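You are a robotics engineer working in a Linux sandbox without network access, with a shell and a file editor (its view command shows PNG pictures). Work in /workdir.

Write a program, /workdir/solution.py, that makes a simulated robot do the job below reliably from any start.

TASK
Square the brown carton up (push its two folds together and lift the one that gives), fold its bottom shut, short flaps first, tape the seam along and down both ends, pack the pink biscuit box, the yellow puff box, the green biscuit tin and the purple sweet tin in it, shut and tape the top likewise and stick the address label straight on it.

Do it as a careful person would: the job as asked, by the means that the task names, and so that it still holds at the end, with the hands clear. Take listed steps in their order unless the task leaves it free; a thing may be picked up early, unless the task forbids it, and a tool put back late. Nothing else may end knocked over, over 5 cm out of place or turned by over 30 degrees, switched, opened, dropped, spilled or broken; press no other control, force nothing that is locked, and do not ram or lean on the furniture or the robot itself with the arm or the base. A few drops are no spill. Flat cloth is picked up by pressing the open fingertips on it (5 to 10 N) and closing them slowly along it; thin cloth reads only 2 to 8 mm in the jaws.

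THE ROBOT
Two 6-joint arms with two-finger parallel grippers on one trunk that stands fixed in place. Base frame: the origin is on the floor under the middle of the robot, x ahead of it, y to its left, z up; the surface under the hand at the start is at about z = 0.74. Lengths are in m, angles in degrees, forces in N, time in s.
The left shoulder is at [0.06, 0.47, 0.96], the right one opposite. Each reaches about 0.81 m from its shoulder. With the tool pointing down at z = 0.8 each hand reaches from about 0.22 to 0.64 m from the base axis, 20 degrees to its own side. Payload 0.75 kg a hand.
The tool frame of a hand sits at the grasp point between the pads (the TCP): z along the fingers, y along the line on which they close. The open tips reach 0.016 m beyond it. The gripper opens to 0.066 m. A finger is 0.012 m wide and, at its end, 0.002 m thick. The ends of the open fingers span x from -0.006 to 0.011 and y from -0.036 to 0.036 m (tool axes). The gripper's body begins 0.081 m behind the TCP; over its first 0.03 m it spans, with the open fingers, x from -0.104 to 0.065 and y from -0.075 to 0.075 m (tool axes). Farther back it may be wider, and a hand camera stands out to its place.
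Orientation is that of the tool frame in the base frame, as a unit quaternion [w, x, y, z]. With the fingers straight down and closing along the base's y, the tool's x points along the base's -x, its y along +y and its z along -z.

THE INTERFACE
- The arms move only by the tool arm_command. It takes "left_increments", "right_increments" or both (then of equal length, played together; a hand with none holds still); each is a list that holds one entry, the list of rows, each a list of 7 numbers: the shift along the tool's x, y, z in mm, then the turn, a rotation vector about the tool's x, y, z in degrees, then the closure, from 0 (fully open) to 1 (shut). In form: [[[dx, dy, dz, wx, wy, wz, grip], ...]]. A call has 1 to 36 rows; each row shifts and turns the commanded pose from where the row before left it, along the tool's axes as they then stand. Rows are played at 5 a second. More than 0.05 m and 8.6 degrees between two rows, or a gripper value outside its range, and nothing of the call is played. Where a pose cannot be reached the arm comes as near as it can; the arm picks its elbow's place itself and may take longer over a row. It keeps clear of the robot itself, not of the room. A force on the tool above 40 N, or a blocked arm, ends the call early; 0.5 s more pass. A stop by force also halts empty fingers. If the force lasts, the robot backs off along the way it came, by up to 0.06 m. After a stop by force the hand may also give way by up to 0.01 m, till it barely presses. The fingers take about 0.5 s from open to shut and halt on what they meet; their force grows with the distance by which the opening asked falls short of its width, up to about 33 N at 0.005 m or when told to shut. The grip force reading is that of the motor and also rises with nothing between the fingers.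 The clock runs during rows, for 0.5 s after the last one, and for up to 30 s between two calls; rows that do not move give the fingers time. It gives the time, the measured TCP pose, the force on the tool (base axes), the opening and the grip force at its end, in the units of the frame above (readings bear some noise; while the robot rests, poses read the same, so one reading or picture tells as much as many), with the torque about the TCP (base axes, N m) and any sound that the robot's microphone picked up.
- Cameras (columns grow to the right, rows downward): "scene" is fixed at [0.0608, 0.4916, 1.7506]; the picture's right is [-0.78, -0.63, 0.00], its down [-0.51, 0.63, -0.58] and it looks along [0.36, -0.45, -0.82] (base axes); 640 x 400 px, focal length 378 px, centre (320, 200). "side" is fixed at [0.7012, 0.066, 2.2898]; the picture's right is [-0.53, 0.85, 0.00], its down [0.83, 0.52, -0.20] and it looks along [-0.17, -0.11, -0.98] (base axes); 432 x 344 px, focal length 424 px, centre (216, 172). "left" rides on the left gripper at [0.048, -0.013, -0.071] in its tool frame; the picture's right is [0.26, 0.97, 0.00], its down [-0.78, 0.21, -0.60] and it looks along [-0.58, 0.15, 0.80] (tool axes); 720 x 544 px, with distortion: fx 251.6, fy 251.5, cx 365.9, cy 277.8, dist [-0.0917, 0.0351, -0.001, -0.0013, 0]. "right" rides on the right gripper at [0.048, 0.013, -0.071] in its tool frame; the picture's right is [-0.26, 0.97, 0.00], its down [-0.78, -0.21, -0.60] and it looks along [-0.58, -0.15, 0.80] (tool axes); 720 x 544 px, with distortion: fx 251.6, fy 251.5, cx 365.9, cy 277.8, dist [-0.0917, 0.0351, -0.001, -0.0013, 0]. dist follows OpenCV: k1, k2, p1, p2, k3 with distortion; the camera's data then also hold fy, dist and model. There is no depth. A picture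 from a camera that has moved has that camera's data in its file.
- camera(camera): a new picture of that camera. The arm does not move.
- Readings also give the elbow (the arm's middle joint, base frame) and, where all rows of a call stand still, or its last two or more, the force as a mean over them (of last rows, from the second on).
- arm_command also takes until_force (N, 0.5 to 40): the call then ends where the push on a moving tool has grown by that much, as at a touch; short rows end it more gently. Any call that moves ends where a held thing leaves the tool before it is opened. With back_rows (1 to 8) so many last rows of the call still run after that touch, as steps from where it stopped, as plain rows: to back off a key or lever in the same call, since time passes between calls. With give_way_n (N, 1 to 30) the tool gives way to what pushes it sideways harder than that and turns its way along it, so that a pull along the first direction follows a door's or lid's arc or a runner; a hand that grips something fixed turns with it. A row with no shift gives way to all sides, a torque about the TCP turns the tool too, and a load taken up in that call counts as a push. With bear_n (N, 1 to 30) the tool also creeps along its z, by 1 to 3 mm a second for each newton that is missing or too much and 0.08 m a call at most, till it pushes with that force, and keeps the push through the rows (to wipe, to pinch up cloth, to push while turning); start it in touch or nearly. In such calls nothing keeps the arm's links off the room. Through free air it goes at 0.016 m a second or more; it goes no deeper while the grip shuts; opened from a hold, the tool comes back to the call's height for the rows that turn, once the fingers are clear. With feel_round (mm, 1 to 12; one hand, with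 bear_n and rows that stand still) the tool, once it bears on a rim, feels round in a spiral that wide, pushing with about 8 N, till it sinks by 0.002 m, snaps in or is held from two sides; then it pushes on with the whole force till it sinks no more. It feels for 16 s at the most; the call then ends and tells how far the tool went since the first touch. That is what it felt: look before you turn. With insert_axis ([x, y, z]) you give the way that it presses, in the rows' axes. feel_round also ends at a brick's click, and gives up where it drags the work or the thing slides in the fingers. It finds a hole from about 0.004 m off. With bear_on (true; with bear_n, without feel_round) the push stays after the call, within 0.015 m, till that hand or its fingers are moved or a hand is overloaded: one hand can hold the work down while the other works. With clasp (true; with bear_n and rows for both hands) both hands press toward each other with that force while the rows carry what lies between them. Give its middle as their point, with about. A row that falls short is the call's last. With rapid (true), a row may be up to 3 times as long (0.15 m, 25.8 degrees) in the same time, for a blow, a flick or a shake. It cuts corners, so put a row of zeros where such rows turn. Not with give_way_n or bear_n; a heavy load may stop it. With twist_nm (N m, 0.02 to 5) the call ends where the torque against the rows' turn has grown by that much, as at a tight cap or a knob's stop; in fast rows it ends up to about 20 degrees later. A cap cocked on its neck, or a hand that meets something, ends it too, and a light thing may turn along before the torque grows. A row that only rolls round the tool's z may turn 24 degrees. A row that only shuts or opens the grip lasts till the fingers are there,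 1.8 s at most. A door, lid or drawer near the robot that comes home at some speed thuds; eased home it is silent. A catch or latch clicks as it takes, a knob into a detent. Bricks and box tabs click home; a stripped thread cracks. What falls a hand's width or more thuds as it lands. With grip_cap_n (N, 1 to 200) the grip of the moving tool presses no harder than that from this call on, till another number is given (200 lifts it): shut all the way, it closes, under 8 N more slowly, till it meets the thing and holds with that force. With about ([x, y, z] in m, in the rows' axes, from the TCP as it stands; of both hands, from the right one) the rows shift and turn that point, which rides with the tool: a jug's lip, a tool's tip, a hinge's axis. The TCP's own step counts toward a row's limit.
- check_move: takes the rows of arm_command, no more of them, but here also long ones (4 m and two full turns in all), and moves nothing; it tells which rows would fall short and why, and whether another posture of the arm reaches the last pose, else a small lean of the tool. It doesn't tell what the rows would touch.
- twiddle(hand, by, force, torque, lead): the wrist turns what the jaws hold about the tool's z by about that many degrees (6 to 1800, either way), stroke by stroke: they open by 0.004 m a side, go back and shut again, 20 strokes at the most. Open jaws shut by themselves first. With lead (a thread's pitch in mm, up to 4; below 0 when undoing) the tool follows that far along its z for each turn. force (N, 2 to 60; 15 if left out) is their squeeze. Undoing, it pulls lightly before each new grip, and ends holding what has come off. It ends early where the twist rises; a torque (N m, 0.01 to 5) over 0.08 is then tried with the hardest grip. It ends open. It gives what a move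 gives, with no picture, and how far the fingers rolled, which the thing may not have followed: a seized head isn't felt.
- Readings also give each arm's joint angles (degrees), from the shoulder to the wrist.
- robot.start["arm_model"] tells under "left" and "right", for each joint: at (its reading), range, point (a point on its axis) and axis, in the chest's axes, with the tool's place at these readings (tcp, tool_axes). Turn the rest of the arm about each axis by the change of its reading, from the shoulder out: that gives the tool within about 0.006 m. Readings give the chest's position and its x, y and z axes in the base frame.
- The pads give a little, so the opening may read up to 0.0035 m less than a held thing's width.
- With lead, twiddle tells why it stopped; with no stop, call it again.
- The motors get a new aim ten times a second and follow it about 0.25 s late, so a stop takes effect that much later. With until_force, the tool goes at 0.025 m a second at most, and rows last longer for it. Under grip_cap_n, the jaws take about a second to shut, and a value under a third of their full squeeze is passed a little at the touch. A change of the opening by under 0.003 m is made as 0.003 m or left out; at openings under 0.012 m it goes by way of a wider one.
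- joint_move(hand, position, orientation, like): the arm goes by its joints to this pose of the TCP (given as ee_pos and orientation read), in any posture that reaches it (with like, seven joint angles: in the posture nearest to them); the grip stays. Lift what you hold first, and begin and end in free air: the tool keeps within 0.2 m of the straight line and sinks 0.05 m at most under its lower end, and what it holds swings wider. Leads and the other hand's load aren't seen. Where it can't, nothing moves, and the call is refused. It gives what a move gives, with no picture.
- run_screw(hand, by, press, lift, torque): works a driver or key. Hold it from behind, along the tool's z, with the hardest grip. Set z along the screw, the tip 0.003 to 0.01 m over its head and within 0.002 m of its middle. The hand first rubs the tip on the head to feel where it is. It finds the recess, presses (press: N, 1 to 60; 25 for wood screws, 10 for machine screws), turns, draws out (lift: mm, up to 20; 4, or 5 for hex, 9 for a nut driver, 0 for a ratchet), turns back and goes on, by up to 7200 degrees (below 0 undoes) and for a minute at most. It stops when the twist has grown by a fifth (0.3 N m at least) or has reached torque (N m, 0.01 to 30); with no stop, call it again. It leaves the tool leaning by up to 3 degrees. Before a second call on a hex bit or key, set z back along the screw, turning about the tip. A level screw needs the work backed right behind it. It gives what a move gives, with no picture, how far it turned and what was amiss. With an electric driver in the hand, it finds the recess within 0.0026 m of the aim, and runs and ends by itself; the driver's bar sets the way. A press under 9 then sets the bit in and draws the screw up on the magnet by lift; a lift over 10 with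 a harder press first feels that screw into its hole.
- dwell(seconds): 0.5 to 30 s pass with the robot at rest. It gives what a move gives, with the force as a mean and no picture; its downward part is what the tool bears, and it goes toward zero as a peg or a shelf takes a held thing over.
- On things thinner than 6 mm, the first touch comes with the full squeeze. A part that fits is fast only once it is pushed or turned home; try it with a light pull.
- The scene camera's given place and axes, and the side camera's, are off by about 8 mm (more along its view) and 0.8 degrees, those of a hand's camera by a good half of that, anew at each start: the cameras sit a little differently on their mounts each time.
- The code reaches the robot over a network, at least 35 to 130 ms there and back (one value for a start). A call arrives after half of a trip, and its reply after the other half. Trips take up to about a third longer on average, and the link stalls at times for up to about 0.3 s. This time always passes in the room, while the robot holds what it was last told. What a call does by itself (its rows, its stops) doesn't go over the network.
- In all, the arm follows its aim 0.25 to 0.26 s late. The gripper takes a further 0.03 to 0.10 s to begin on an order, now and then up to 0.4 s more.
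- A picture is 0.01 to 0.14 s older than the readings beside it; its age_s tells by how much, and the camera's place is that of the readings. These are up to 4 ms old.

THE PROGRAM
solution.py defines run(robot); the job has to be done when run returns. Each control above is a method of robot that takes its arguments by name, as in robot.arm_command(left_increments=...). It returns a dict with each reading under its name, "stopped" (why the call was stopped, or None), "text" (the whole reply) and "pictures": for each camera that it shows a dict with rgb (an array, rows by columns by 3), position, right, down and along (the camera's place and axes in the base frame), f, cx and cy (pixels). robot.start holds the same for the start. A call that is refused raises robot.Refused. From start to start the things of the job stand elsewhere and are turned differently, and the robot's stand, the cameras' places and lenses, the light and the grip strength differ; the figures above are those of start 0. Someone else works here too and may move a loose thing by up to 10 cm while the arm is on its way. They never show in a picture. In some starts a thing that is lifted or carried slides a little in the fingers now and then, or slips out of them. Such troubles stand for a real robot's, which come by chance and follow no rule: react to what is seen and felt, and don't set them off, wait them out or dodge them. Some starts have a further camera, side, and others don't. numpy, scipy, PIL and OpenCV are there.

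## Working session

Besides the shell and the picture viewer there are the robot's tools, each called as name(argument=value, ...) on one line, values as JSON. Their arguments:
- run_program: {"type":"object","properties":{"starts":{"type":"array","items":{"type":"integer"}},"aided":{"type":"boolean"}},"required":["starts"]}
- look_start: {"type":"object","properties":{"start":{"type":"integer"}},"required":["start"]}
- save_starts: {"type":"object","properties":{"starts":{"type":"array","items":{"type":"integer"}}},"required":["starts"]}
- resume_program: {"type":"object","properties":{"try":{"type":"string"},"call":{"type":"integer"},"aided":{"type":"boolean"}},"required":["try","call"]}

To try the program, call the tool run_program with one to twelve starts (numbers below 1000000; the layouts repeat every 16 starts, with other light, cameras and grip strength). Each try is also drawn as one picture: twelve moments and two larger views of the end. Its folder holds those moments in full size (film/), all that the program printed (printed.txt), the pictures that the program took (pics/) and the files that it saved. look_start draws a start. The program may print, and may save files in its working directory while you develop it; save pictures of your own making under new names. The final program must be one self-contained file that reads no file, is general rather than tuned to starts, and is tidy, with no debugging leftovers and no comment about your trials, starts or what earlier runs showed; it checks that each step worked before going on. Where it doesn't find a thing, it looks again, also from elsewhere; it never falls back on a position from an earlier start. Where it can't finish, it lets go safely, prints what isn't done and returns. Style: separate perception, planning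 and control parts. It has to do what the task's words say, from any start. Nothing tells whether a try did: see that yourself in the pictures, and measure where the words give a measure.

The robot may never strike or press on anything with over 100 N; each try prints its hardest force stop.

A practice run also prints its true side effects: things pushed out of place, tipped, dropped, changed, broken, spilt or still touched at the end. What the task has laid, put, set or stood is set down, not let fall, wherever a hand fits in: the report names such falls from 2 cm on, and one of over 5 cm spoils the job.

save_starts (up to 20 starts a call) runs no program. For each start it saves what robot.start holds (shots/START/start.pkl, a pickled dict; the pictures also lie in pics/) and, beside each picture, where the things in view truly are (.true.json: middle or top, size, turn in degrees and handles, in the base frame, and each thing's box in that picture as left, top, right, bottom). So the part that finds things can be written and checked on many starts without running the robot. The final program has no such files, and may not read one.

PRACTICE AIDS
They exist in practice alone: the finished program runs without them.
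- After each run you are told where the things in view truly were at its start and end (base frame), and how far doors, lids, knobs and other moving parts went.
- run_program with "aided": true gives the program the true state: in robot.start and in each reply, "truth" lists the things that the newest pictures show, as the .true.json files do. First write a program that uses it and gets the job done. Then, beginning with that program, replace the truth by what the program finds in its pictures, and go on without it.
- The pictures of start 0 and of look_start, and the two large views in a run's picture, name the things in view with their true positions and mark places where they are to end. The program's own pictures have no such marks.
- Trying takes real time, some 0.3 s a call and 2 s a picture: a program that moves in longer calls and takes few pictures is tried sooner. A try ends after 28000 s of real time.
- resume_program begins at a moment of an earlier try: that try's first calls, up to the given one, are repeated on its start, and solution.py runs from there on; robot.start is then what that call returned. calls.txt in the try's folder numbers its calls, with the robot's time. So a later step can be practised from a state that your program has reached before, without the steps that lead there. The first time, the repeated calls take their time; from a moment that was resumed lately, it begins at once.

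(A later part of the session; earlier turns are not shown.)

View /workdir/v/a.png

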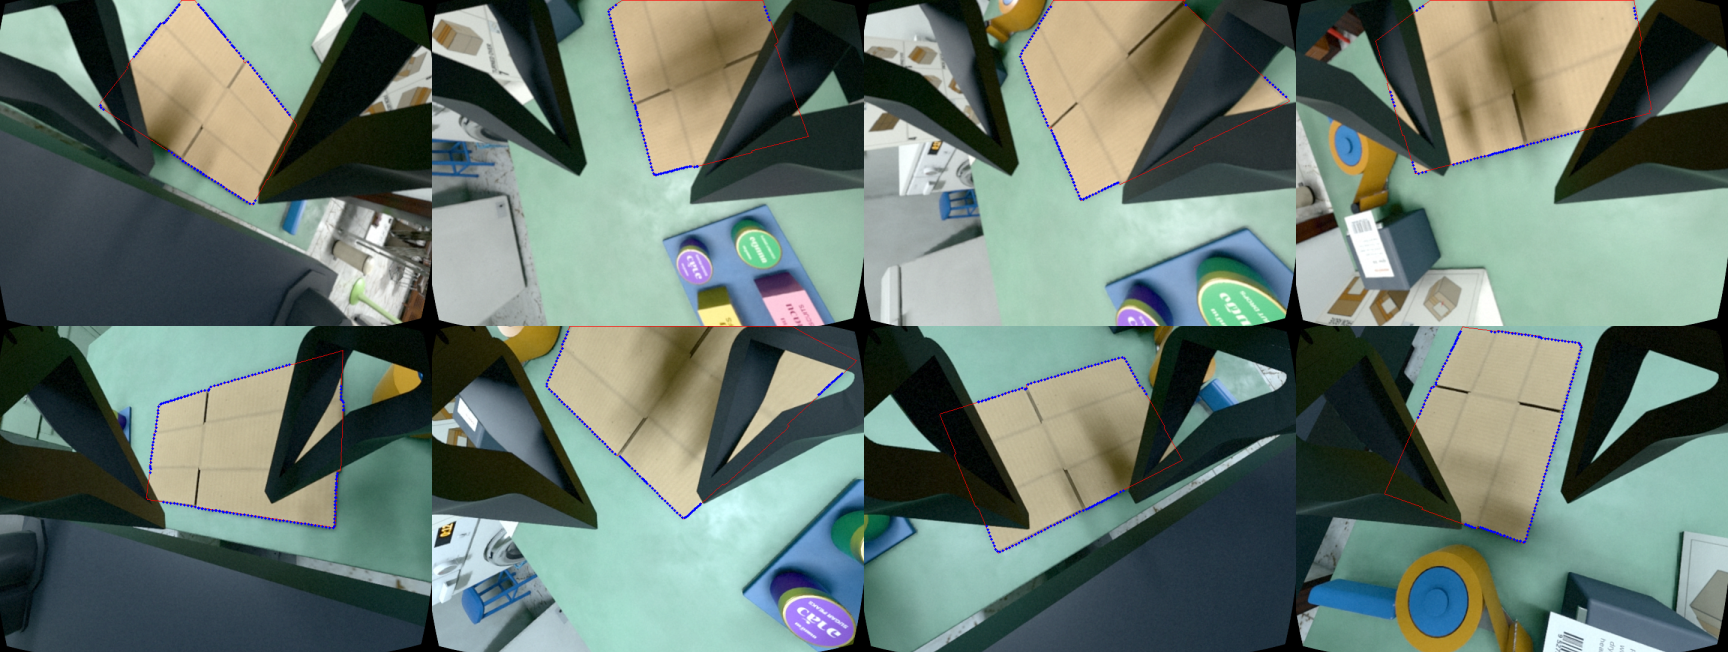

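```bash
cd /workdir; ls; ls dev; wc -l dev/*.py; cat dev/a_geom.py
```

```text
__pycache__
dev
pics
runs
shots
solution.py
start0
v
a_geom.py
b_vision.py
base0.py
c_control.py
cal.pkl
cal0.py
cal1.py
cal2.py
cal3.py
d_task.py
dry.py
dv.py
e1.py
e10.py
e11.py
e12.py
e13.py
e14.py
e2.py
e3.py
e4.py
e5.py
e6.py
e7.py
e8.py
e9.py
fr.py
fr2.py
gs.txt
harness.py
last
mk
mont.py
stiff.py
t1.py
t2.py
t3.py
  188 dev/a_geom.py
  235 dev/b_vision.py
   52 dev/base0.py
  240 dev/c_control.py
   25 dev/cal0.py
   66 dev/cal1.py
   41 dev/cal2.py
   34 dev/cal3.py
   92 dev/d_task.py
   21 dev/dry.py
   42 dev/dv.py
   14 dev/e1.py
   43 dev/e10.py
   44 dev/e11.py
   17 dev/e12.py
   22 dev/e13.py
   24 dev/e14.py
   21 dev/e2.py
   15 dev/e3.py
   29 dev/e4.py
   13 dev/e5.py
   27 dev/e6.py
   10 dev/e7.py
   19 dev/e8.py
   33 dev/e9.py
   19 dev/fr.py
   17 dev/fr2.py
   86 dev/harness.py
   21 dev/mont.py
   11 dev/stiff.py
   28 dev/t1.py
   22 dev/t2.py
    9 dev/t3.py
 1580 total
import numpy as np
import cv2
from scipy.ndimage import map_coordinates
from scipy.optimize import least_squares
from scipy.spatial.transform import Rotation

# ======================================================================
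# Geometry and kinematics
# ======================================================================

X, Y, Z = np.eye(3)
SIDE = {"left": 1, "right": -1}
TABLE = 0.74
JOINT_RANGE = np.array([[-175, 175], [-104, 70], [2, 178], [-175, 175], [-105, 126], [-175, 175]], float)
UPPER_ARM, UPPER_ARM_BEND = np.hypot(0.3, 0.06), np.arctan2(0.06, 0.3)
FOREARM, HAND_LENGTH = 0.3, 0.2
TIP = 0.016


class Trouble(Exception):
    """A step of the job cannot be done or did not work."""


def unit(v):
    v = np.asarray(v, float)
    return v / np.linalg.norm(v)


def sind(deg):
    return np.sin(np.radians(deg))


def cosd(deg):
    return np.cos(np.radians(deg))


def wrap(deg, period=360.0):
    return (deg + period / 2) % period - period / 2


def heading(v):
    return np.degrees(np.arctan2(v[1], v[0]))


def rot_x(deg):
    c, s = cosd(deg), sind(deg)
    return np.array([[1, 0, 0], [0, c, -s], [0, s, c]])


def rot_y(deg):
    c, s = cosd(deg), sind(deg)
    return np.array([[c, 0, s], [0, 1, 0], [-s, 0, c]])


def rot_z(deg):
    c, s = cosd(deg), sind(deg)
    return np.array([[c, -s, 0], [s, c, 0], [0, 0, 1]])


def rot_vec(degrees):
    return cv2.Rodrigues(np.radians(np.asarray(degrees, float)))[0]


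def turn_of(R):
    """Rotation vector of a matrix, in degrees."""
    return np.degrees(Rotation.from_matrix(R).as_rotvec())


def pose(p=(0, 0, 0), R=None):
    T = np.eye(4)
    T[:3, 3] = p
    if R is not None:
        T[:3, :3] = R
    return T


def flat_pose(x, y, yaw, z=TABLE):
    return pose((x, y, z), rot_z(yaw))


def small_pose(v):
    """Pose from a shift in mm and a rotation vector in degrees."""
    return pose(np.asarray(v[:3]) / 1000, rot_vec(v[3:6]))


def inv(T):
    return pose(-T[:3, :3].T @ T[:3, 3], T[:3, :3].T)


def at(T, points):
    return np.asarray(points, float) @ T[:3, :3].T + T[:3, 3]


def shifted(T, d):
    return pose(T[:3, 3] + np.asarray(d, float), T[:3, :3])


def about(point, R):
    """The motion that turns by R about a point."""
    point = np.asarray(point, float)
    return pose(point - R @ point, R)


def blend(A, B, t):
    R = A[:3, :3] @ rot_vec(turn_of(A[:3, :3].T @ B[:3, :3]) * t)
    return pose(A[:3, 3] * (1 - t) + B[:3, 3] * t, R)


def square_up(R):
    u, _, v = np.linalg.svd(R)
    return u @ v


def tool(azimuth, tilt, roll=0.0):
    """Fingers leaning by tilt from straight down toward azimuth; at roll 0 the camera is on the low side."""
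    return rot_z(azimuth) @ rot_y(180 - tilt) @ rot_z(roll)


def tip_pose(point, R):
    """The tool pose that has the middle of the fingertips at a point."""
    return pose(np.asarray(point, float) - TIP * R[:, 2], R)


def shoulder(hand):
    return np.array([0.06, 0.47 * SIDE[hand], 0.96])


def arm_frames(hand, q):
    """Shoulder, elbow, wrist and TCP, and the frame after each joint."""
    s = SIDE[hand]
    R1 = rot_z(-s * q[0])
    R2 = R1 @ rot_y(q[1])
    R3 = R2 @ rot_y(q[2])
    R4 = R3 @ rot_z(-s * q[3])
    R5 = R4 @ rot_y(q[4])
    R6 = R5 @ rot_z(-s * q[5])
    elbow = shoulder(hand) + R2 @ (0.06, 0, 0.3)
    wrist = elbow + FOREARM * R3[:, 2]
    return (shoulder(hand), elbow, wrist, wrist + HAND_LENGTH * R6[:, 2]), (R1, R2, R3, R4, R5, R6)


def forward(hand, q):
    points, frames = arm_frames(hand, q)
    return pose(points[3], frames[5])


def inverse(hand, T, near=None):
    """Joint angles for a tool pose (the wrist posture closest to near), or None if it is too far."""
    s, R = SIDE[hand], T[:3, :3]
    w = T[:3, 3] - HAND_LENGTH * R[:, 2] - shoulder(hand)
    c = (w @ w - UPPER_ARM ** 2 - FOREARM ** 2) / (2 * UPPER_ARM * FOREARM)
    if abs(c) > 1:
        return None
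    bend = np.arccos(c)
    lean = np.arctan2(np.hypot(w[0], w[1]), w[2]) - np.arctan2(FOREARM * np.sin(bend), UPPER_ARM + FOREARM * c)
    swing, lift, elbow = heading(w), np.degrees(lean - UPPER_ARM_BEND), np.degrees(bend + UPPER_ARM_BEND)
    M = (rot_z(swing) @ rot_y(lift + elbow)).T @ R
    pitch = np.degrees(np.arccos(np.clip(M[2, 2], -1, 1)))
    found = [np.array([-s * swing, lift, elbow, -s * heading(k * M[:2, 2]), k * pitch,
                       -s * heading((-k * M[2, 0], k * M[2, 1]))]) for k in (1, -1)]
    return found[0] if near is None else min(found, key=lambda q: np.abs(q - near).sum())


def room_in_joints(q):
    """Degrees to the nearest joint limit; a nearly straight elbow counts as one."""
    if q is None:
        return -90.0
    return float(min(np.min(q - JOINT_RANGE[:, 0]), np.min(JOINT_RANGE[:, 1] - q), q[2] - 18))


def jacobian(hand, q):
    (p0, p1, p2, p3), R = arm_frames(hand, q)
    s = SIDE[hand]
    axes = np.array([-s * R[0][:, 2], R[1][:, 1], R[2][:, 1], -s * R[3][:, 2], R[4][:, 1], -s * R[5][:, 2]])
    return np.vstack([np.cross(axes, p3 - np.array([p0, p0, p1, p2, p2, p2])).T, axes.T])


def gravity_torques(hand, q, load):
    """Joint torques from the arm's weight and a load (mass, place in the tool frame)."""
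    (p0, p1, p2, p3), R = arm_frames(hand, q)
    J = jacobian(hand, q)
    masses = [(0.8, (p0 + p1) / 2 + 0.05 * R[1][:, 2], 2), (0.7, (p1 + p2) / 2, 3),
              (0.75, p2 + R[5] @ (-0.01, 0, 0.09), 6), (load[0], p3 + R[5] @ load[1], 6)]
    torques = np.zeros(6)
    for mass, centre, joints in masses:
        weight = -9.81 * mass * Z
        torques[:joints] += (J.T @ np.r_[weight, np.cross(centre - p3, weight)])[:joints]
    return torques
```

```bash
cd /workdir; cat dev/b_vision.py; cat /tmp/c1.py
```

```text
# ======================================================================
# Perception
# ======================================================================

CARD, FLAP, HALF_LENGTH, HALF_WIDTH, HALF_HEIGHT, SHORT_DROP = 0.0035, 0.075, 0.11, 0.075, 0.048, 0.004
BOX_SIZE, TIN_SIZE, BOARD = (0.09, 0.052, 0.036), (0.056, 0.056, 0.037), 0.008
LABEL_SIZE, FEEDER_TOP = (0.114, 0.076, 0.0004), TABLE + 0.075
GUN_MIDDLE = TABLE + 0.029
TABLE_TINT = np.array([-0.22, -0.2])      # log(red / green) and log(blue / green) in white light
CORNERS = np.array([(x, y, z) for x in (-1, 1) for y in (-1, 1) for z in (-1, 1)], float)
RING = np.array([(cosd(a), sind(a), z) for z in (-1, 1) for a in range(0, 360, 15)])


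def ramp(value, width):
    return np.clip(value / width, -1, 1)


class View:
    """A hand camera's picture, freed of distortion, with the joint readings that place it."""

    def __init__(self, picture, arm):
        self.arm, self.read = arm, arm.read.copy()
        self.focal = np.array([picture["f"], picture["fy"]])
        self.centre = np.array([picture["cx"], picture["cy"]])
        lens = np.c_[np.r_[np.diag(self.focal), [[0, 0]]], np.r_[self.centre, 1]]
        rgb = cv2.undistort(np.ascontiguousarray(picture["rgb"]), lens, np.asarray(picture["dist"], float))
        rgb = cv2.GaussianBlur(rgb.astype(np.float32), (0, 0), 0.8) + 6
        self.light = rgb.mean(axis=2)
        self.raw_tint = np.log(rgb[..., ::2] / rgb[..., 1:2])

    @property
    def pose(self):
        return forward(self.arm.hand, self.read + self.arm.offsets) @ self.arm.mount

    @property
    def tint(self):
        return np.moveaxis(self.raw_tint - self.arm.cast.astype(np.float32), 2, 0)

    @property
    def lit(self):
        return np.clip((self.light - 24) / 22, 0, 1) * ~self.arm.blind

    def project(self, points, camera=None):
        camera = self.pose if camera is None else camera
        local = (points - camera[:3, 3]) @ camera[:3, :3]
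        return self.centre + self.focal * local[..., :2] / np.maximum(local[..., 2:], 0.02)

    def at_height(self, pixel, z):
        ray = self.pose[:3, :3] @ np.r_[(pixel - self.centre) / self.focal, 1]
        return self.pose[:3, 3] + ray * (z - self.pose[2, 3]) / min(ray[2], -0.05)


def sample(image, pixels):
    return map_coordinates(image, [pixels[..., 1], pixels[..., 0]], order=1)


def learn_camera(arm, views):
    """A camera's colour cast from the table's green, and the part of its picture that the fingers hide."""
    tints = np.vstack([view.raw_tint[::6, ::6][view.light[::6, ::6] > 80] for view in views])
    table = TABLE_TINT
    for width in (0.2, 0.15, 0.1, 0.07, 0.07):
        table = np.median(tints[np.linalg.norm(tints - table, axis=1) < width], axis=0)
    arm.cast = table - TABLE_TINT
    dark = np.percentile([view.light for view in views], 65, axis=0) < 50
    arm.blind = cv2.dilate(cv2.morphologyEx(dark.astype(np.uint8), cv2.MORPH_OPEN, np.ones((5, 5))), np.ones((9, 9))) > 0


# Colour evidence: +1 on the thing, -1 on its surroundings, 0 where the picture doesn't tell.

def warm(view):
    return ramp(view.tint[0] + 0.01, 0.12) * view.lit


def block(T, size):
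    return at(T, CORNERS * size / 2)


def drum(T, size):
    return at(T, RING * size / 2)


class Carton:
    """The carton's place, its shear, and the angles of its upper flaps: near, far, left and right."""

    def __init__(self, stance, x, y, yaw, shear, flaps=(0, 0, 0, 0)):
        self.stance, self.x, self.y, self.yaw, self.shear = stance, x, y, yaw, shear
        self.flaps = np.array(flaps, float)

    @property
    def numbers(self):
        return np.r_[self.x, self.y, self.yaw, self.shear, self.flaps]

    def like(self, numbers):
        return Carton(self.stance, *numbers[:4], numbers[4:8])

    @property
    def middle(self):
        """Frame in the middle of the walls: y along the long ones, z toward the upper opening."""
        if self.stance == "lying":
            return pose((self.x, self.y, TABLE + CARD + HALF_WIDTH * cosd(self.shear)), rot_z(self.yaw) @ rot_y(-90))
        legs = FLAP + 0.001 if self.stance == "bottom up" else 0.0025
        return flat_pose(self.x, self.y, self.yaw, TABLE + legs + HALF_HEIGHT)

    @property
    def rim(self):
        """Frame in the middle of the upper opening, level with the hinges of the long flaps."""
        return self.middle @ pose(HALF_HEIGHT * Z)

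    def solids(self):
        across = np.array([cosd(self.shear), -sind(self.shear), 0])
        outward = np.array([-X, X, np.cross(Z, across), np.cross(across, Z)])
        along = np.array([Y, Y, across, across])
        centres = np.array([-HALF_WIDTH * across, HALF_WIDTH * across, HALF_LENGTH * Y, -HALF_LENGTH * Y])
        centres = centres + outward * CARD / 2
        length = np.repeat([HALF_LENGTH, HALF_WIDTH], 2)[:, None]
        height = np.repeat([HALF_HEIGHT, HALF_HEIGHT - SHORT_DROP], 2)[:, None]
        panels = [(centres, along * length, outward * CARD / 2, height * Z)]
        for end, angles in ((1, self.flaps[:, None]), (-1, np.full((4, 1), 90.0 * (self.stance == "upright")))):
            way, face = end * cosd(angles) * Z - sind(angles) * outward, end * sind(angles) * Z + cosd(angles) * outward
            panels.append((centres + end * height * Z + way * FLAP / 2, along * (length - 0.003), face * CARD / 2,
                           way * FLAP / 2))
        centre, *halves = (np.vstack(part) for part in zip(*panels))
        return list(at(self.middle, centre[:, None] + CORNERS @ np.stack(halves, axis=1)))


def paint(hulls, shape, scale=1.0):
    mask = np.zeros(shape, np.uint8)
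    for hull in hulls:
        cv2.fillConvexPoly(mask, np.int32(np.clip(hull * scale, -2000, 2000) * 16), 1, shift=4)
    return mask


def hulls_of(view, solids, camera=None):
    """The picture's pixels of all corners, and for each solid the numbers of the corners on its outline."""
    pixels = view.project(np.vstack(solids), camera)
    starts = np.cumsum([0] + [len(solid) for solid in solids])
    return pixels, [a + cv2.convexHull(np.float32(pixels[a:b]), returnPoints=False)[:, 0]
                    for a, b in zip(starts, starts[1:])]


class Outline:
    """Points along a model's outline in a view, each matched with the nearest edge of the evidence."""

    def __init__(self, view, evidence, solids, camera, reach):
        pixels, hulls = hulls_of(view, solids, camera)
        first, second = np.concatenate(hulls), np.concatenate([np.roll(hull, -1) for hull in hulls])
        side = pixels[second] - pixels[first]
        length = np.linalg.norm(side, axis=1)
        counts = np.where(length > 3, np.minimum(np.ceil(length / 6), 80), 0).astype(int)
        edge = np.repeat(np.arange(len(first)), counts)
        share = np.concatenate([(np.arange(n) + 0.5) / max(n, 1) for n in counts])[:, None]
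        point = pixels[first[edge]] + share * side[edge]
        normal = side[edge, ::-1] * (1, -1) / length[edge, None]
        inside = np.all((point > 8) & (point < np.array(evidence.shape[::-1]) - 8), axis=1)
        free = inside & (sample(paint([pixels[h] for h in hulls], evidence.shape), point + 2 * normal) == 0)
        edge, share, point, normal = edge[free], share[free], point[free], normal[free]

        steps = np.arange(-reach - 4, reach + 5)
        profile = sample(evidence, point[:, None] + steps[:, None] * normal[:, None])
        count = 2 * reach + 2
        window = [profile[:, k:k + count] for k in range(8)]
        crossing = (window[3] > 0) & (window[4] <= 0) & (sum(window[:3]) > 1.0) & (sum(window[5:]) < -1.0)
        offset = steps[3:3 + count] + window[3] / np.maximum(window[3] - window[4], 1e-6)
        nearest = np.where(crossing, np.abs(offset), np.inf).argmin(axis=1)[:, None]
        found, offset = (np.take_along_axis(a, nearest, 1)[:, 0] for a in (crossing, offset))
        self.agree = int(np.sum(found & (np.abs(offset) < 2.5)))
        self.clash = int(np.sum(~(found & (np.abs(offset) < 2.5))
                                & ((profile[:, reach] < -0.6) | (profile[:, reach + 8] > 0.6))))
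        self.first, self.second = first[edge[found]], second[edge[found]]
        self.share, self.normal = share[found], normal[found]
        self.target = point[found] + offset[found, None] * self.normal

    def misses(self, pixels):
        point = pixels[self.first] * (1 - self.share) + pixels[self.second] * self.share
        return np.sum((point - self.target) * self.normal, axis=1)


def fit_outline(views, evidence, shape, start, spread, cameras=None, reaches=(24, 14, 8, 4, 3), prior=None):
    """The numbers that lay a shape's outline on the edges seen, and how many points agree and clash."""
    start, spread = np.asarray(start, float), np.asarray(spread, float)
    prior = start if prior is None else prior
    free = np.flatnonzero(spread)
    fixed_cameras = [view.pose for view in views]
    cameras = cameras or (lambda numbers: fixed_cameras)

    def numbers_of(steps):
        return prior + np.bincount(free, steps * spread[free], len(start))

    def outlines_of(numbers, reach):
        return [Outline(view, image, shape(numbers), camera, reach)
                for view, image, camera in zip(views, evidence, cameras(numbers))]

    def misses(steps):
        numbers = numbers_of(steps)
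        corners = np.vstack(shape(numbers))
        return np.concatenate([outline.misses(view.project(corners, camera))
                               for outline, view, camera in zip(outlines, views, cameras(numbers))])

    steps = (start - prior)[free] / spread[free]
    for reach in reaches:
        outlines, noise = outlines_of(numbers_of(steps), reach), max(1.0, reach / 5)
        for _ in range(3):
            miss = misses(steps)
            slope = np.array([misses(steps + 0.01 * e) - miss for e in np.eye(len(free))]) / 0.01
            weighted = slope / (noise ** 2 + miss ** 2) / 8
            steps = steps - np.linalg.solve(weighted @ slope.T + np.eye(len(free)), weighted @ miss + steps)
    outlines = outlines_of(numbers_of(steps), 4)
    return numbers_of(steps), sum(o.agree for o in outlines), sum(o.clash for o in outlines)


def best_overlap(views, evidence, shape, candidates, steps):
    """The best of some candidates by how much of the evidence they cover, improved by a pattern search."""
    small = [cv2.resize(image, None, fx=0.25, fy=0.25, interpolation=cv2.INTER_AREA) for image in evidence]
    cameras = [view.pose for view in views]

    def overlap(numbers):
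        solids, total = shape(numbers), 0.0
        for view, image, camera in zip(views, small, cameras):
            pixels, hulls = hulls_of(view, solids, camera)
            total += float(np.vdot(image, paint([pixels[h] - 1.5 for h in hulls], image.shape, 0.25)))
        return total

    score, best = max(((overlap(c), np.asarray(c, float)) for c in candidates), key=lambda pair: pair[0])
    for scale in (1.0, 0.5, 0.25):
        for _ in range(12):
            before = score
            for step in (sign * scale * row for row in np.diag(steps) if row.any() for sign in (1, -1)):
                trial = overlap(best + step)
                if trial > score:
                    score, best = trial, best + step
            if score == before:
                break
    return best
exec(open('/workdir/dev/dv.py').read())
import time
def calib(views,ev,flat,extra=(),fixc=False):
    hands=list(SIDE); n=12+6*len(extra)
    taus=[gravity_torques(v.arm.hand,v.read,NO_LOAD) for v in views]
    def cams(p):
        out=[]
        for v,t in zip(views,taus):
            k=p[8+n*hands.index(v.arm.hand):][:n]; q=v.read+k[:6]
            for i,e in enumerate(extra):
                q=q+k[12+6*i:18+6*i]*{'k':t,'b':np.tanh(t/0.05),'d':v.d['lean'],'g':np.radians(v.read),'s':sind(v.read),'c':cosd(v.read)}[e]
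            out.append(forward(v.arm.hand,q)@camera_mount(v.arm.hand)@small_pose(k[6:12]))
        return out
    pri={'k':[.5,.3,.3,1,1,1],'b':[.5]*6,'d':[.3]*6,'g':[1]*6,'s':[1]*6,'c':[1]*6}
    sp=np.r_[1,1,1,2.5,2.5,2.5,3,3,5,.4,.4,.4]
    shape=lambda p:flat.like(p).solids()
    p0=np.r_[flat.numbers,np.zeros(2*n)]; c=np.r_[0.02,0.02,4,0,0,0,0,0]*(not fixc)
    p,a,cl=fit_outline(views,ev,shape,p0,np.r_[c,np.tile(np.r_[sp,np.zeros(n-12)],2)],cams,(50,36,24,14,8,4))
    p,a,cl=fit_outline(views,ev,shape,p,np.r_[c,np.tile(np.r_[(sp,*[pri[e] for e in extra])],2)],cams,(8,4,3),prior=p0)
    C=cams(p); r=np.concatenate([Outline(v,e,shape(p),c,4).misses(v.project(np.vstack(shape(p)),c)) for v,e,c in zip(views,ev,C)])
    return p,a,cl,r,C,n
if __name__=='__main__':
  for s in (0,4,5,7,9,11):
    D=pickle.load(open(f'/workdir/runs/076_start{s}/data.pkl','rb')); arms={h:Arm(h) for h in SIDE}
    views=[mkview(d,arms[d['hand']]) for d in D if d['tag']=='cal']
    for h in SIDE: learn_camera(arms[h],[v for v in views if v.arm.hand==h])
    ev=[warm(v) for v in views]; flat=flat_true(D[0]['truth'] if 'brown carton' in D[0]['truth'] else D[-1]['truth'])
    for extra in ('','k','b','d','kbd'):
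        t0=time.time(); p,a,cl,r,C,n=calib(views,ev,flat,extra)
        print(s,extra.ljust(4),a,cl,'mean %.2f rms %.2f'%(r.mean(),r.std()),'carton err',((p-np.r_[flat.numbers,p[8:]])[:3]*[1000,1000,1]).round(1),round(time.time()-t0,1),*([p[8:20].round(1),p[8+n:20+n].round(1)] if not extra else [p[20:8+n].round(1),p[20+n:].round(1)] if len(extra)==1 else []))
        if s==5 and not extra: show([overlay(v,flat.like(p).solids(),e,c) for v,e,c in list(zip(views,ev,C))[::4]],4)
```

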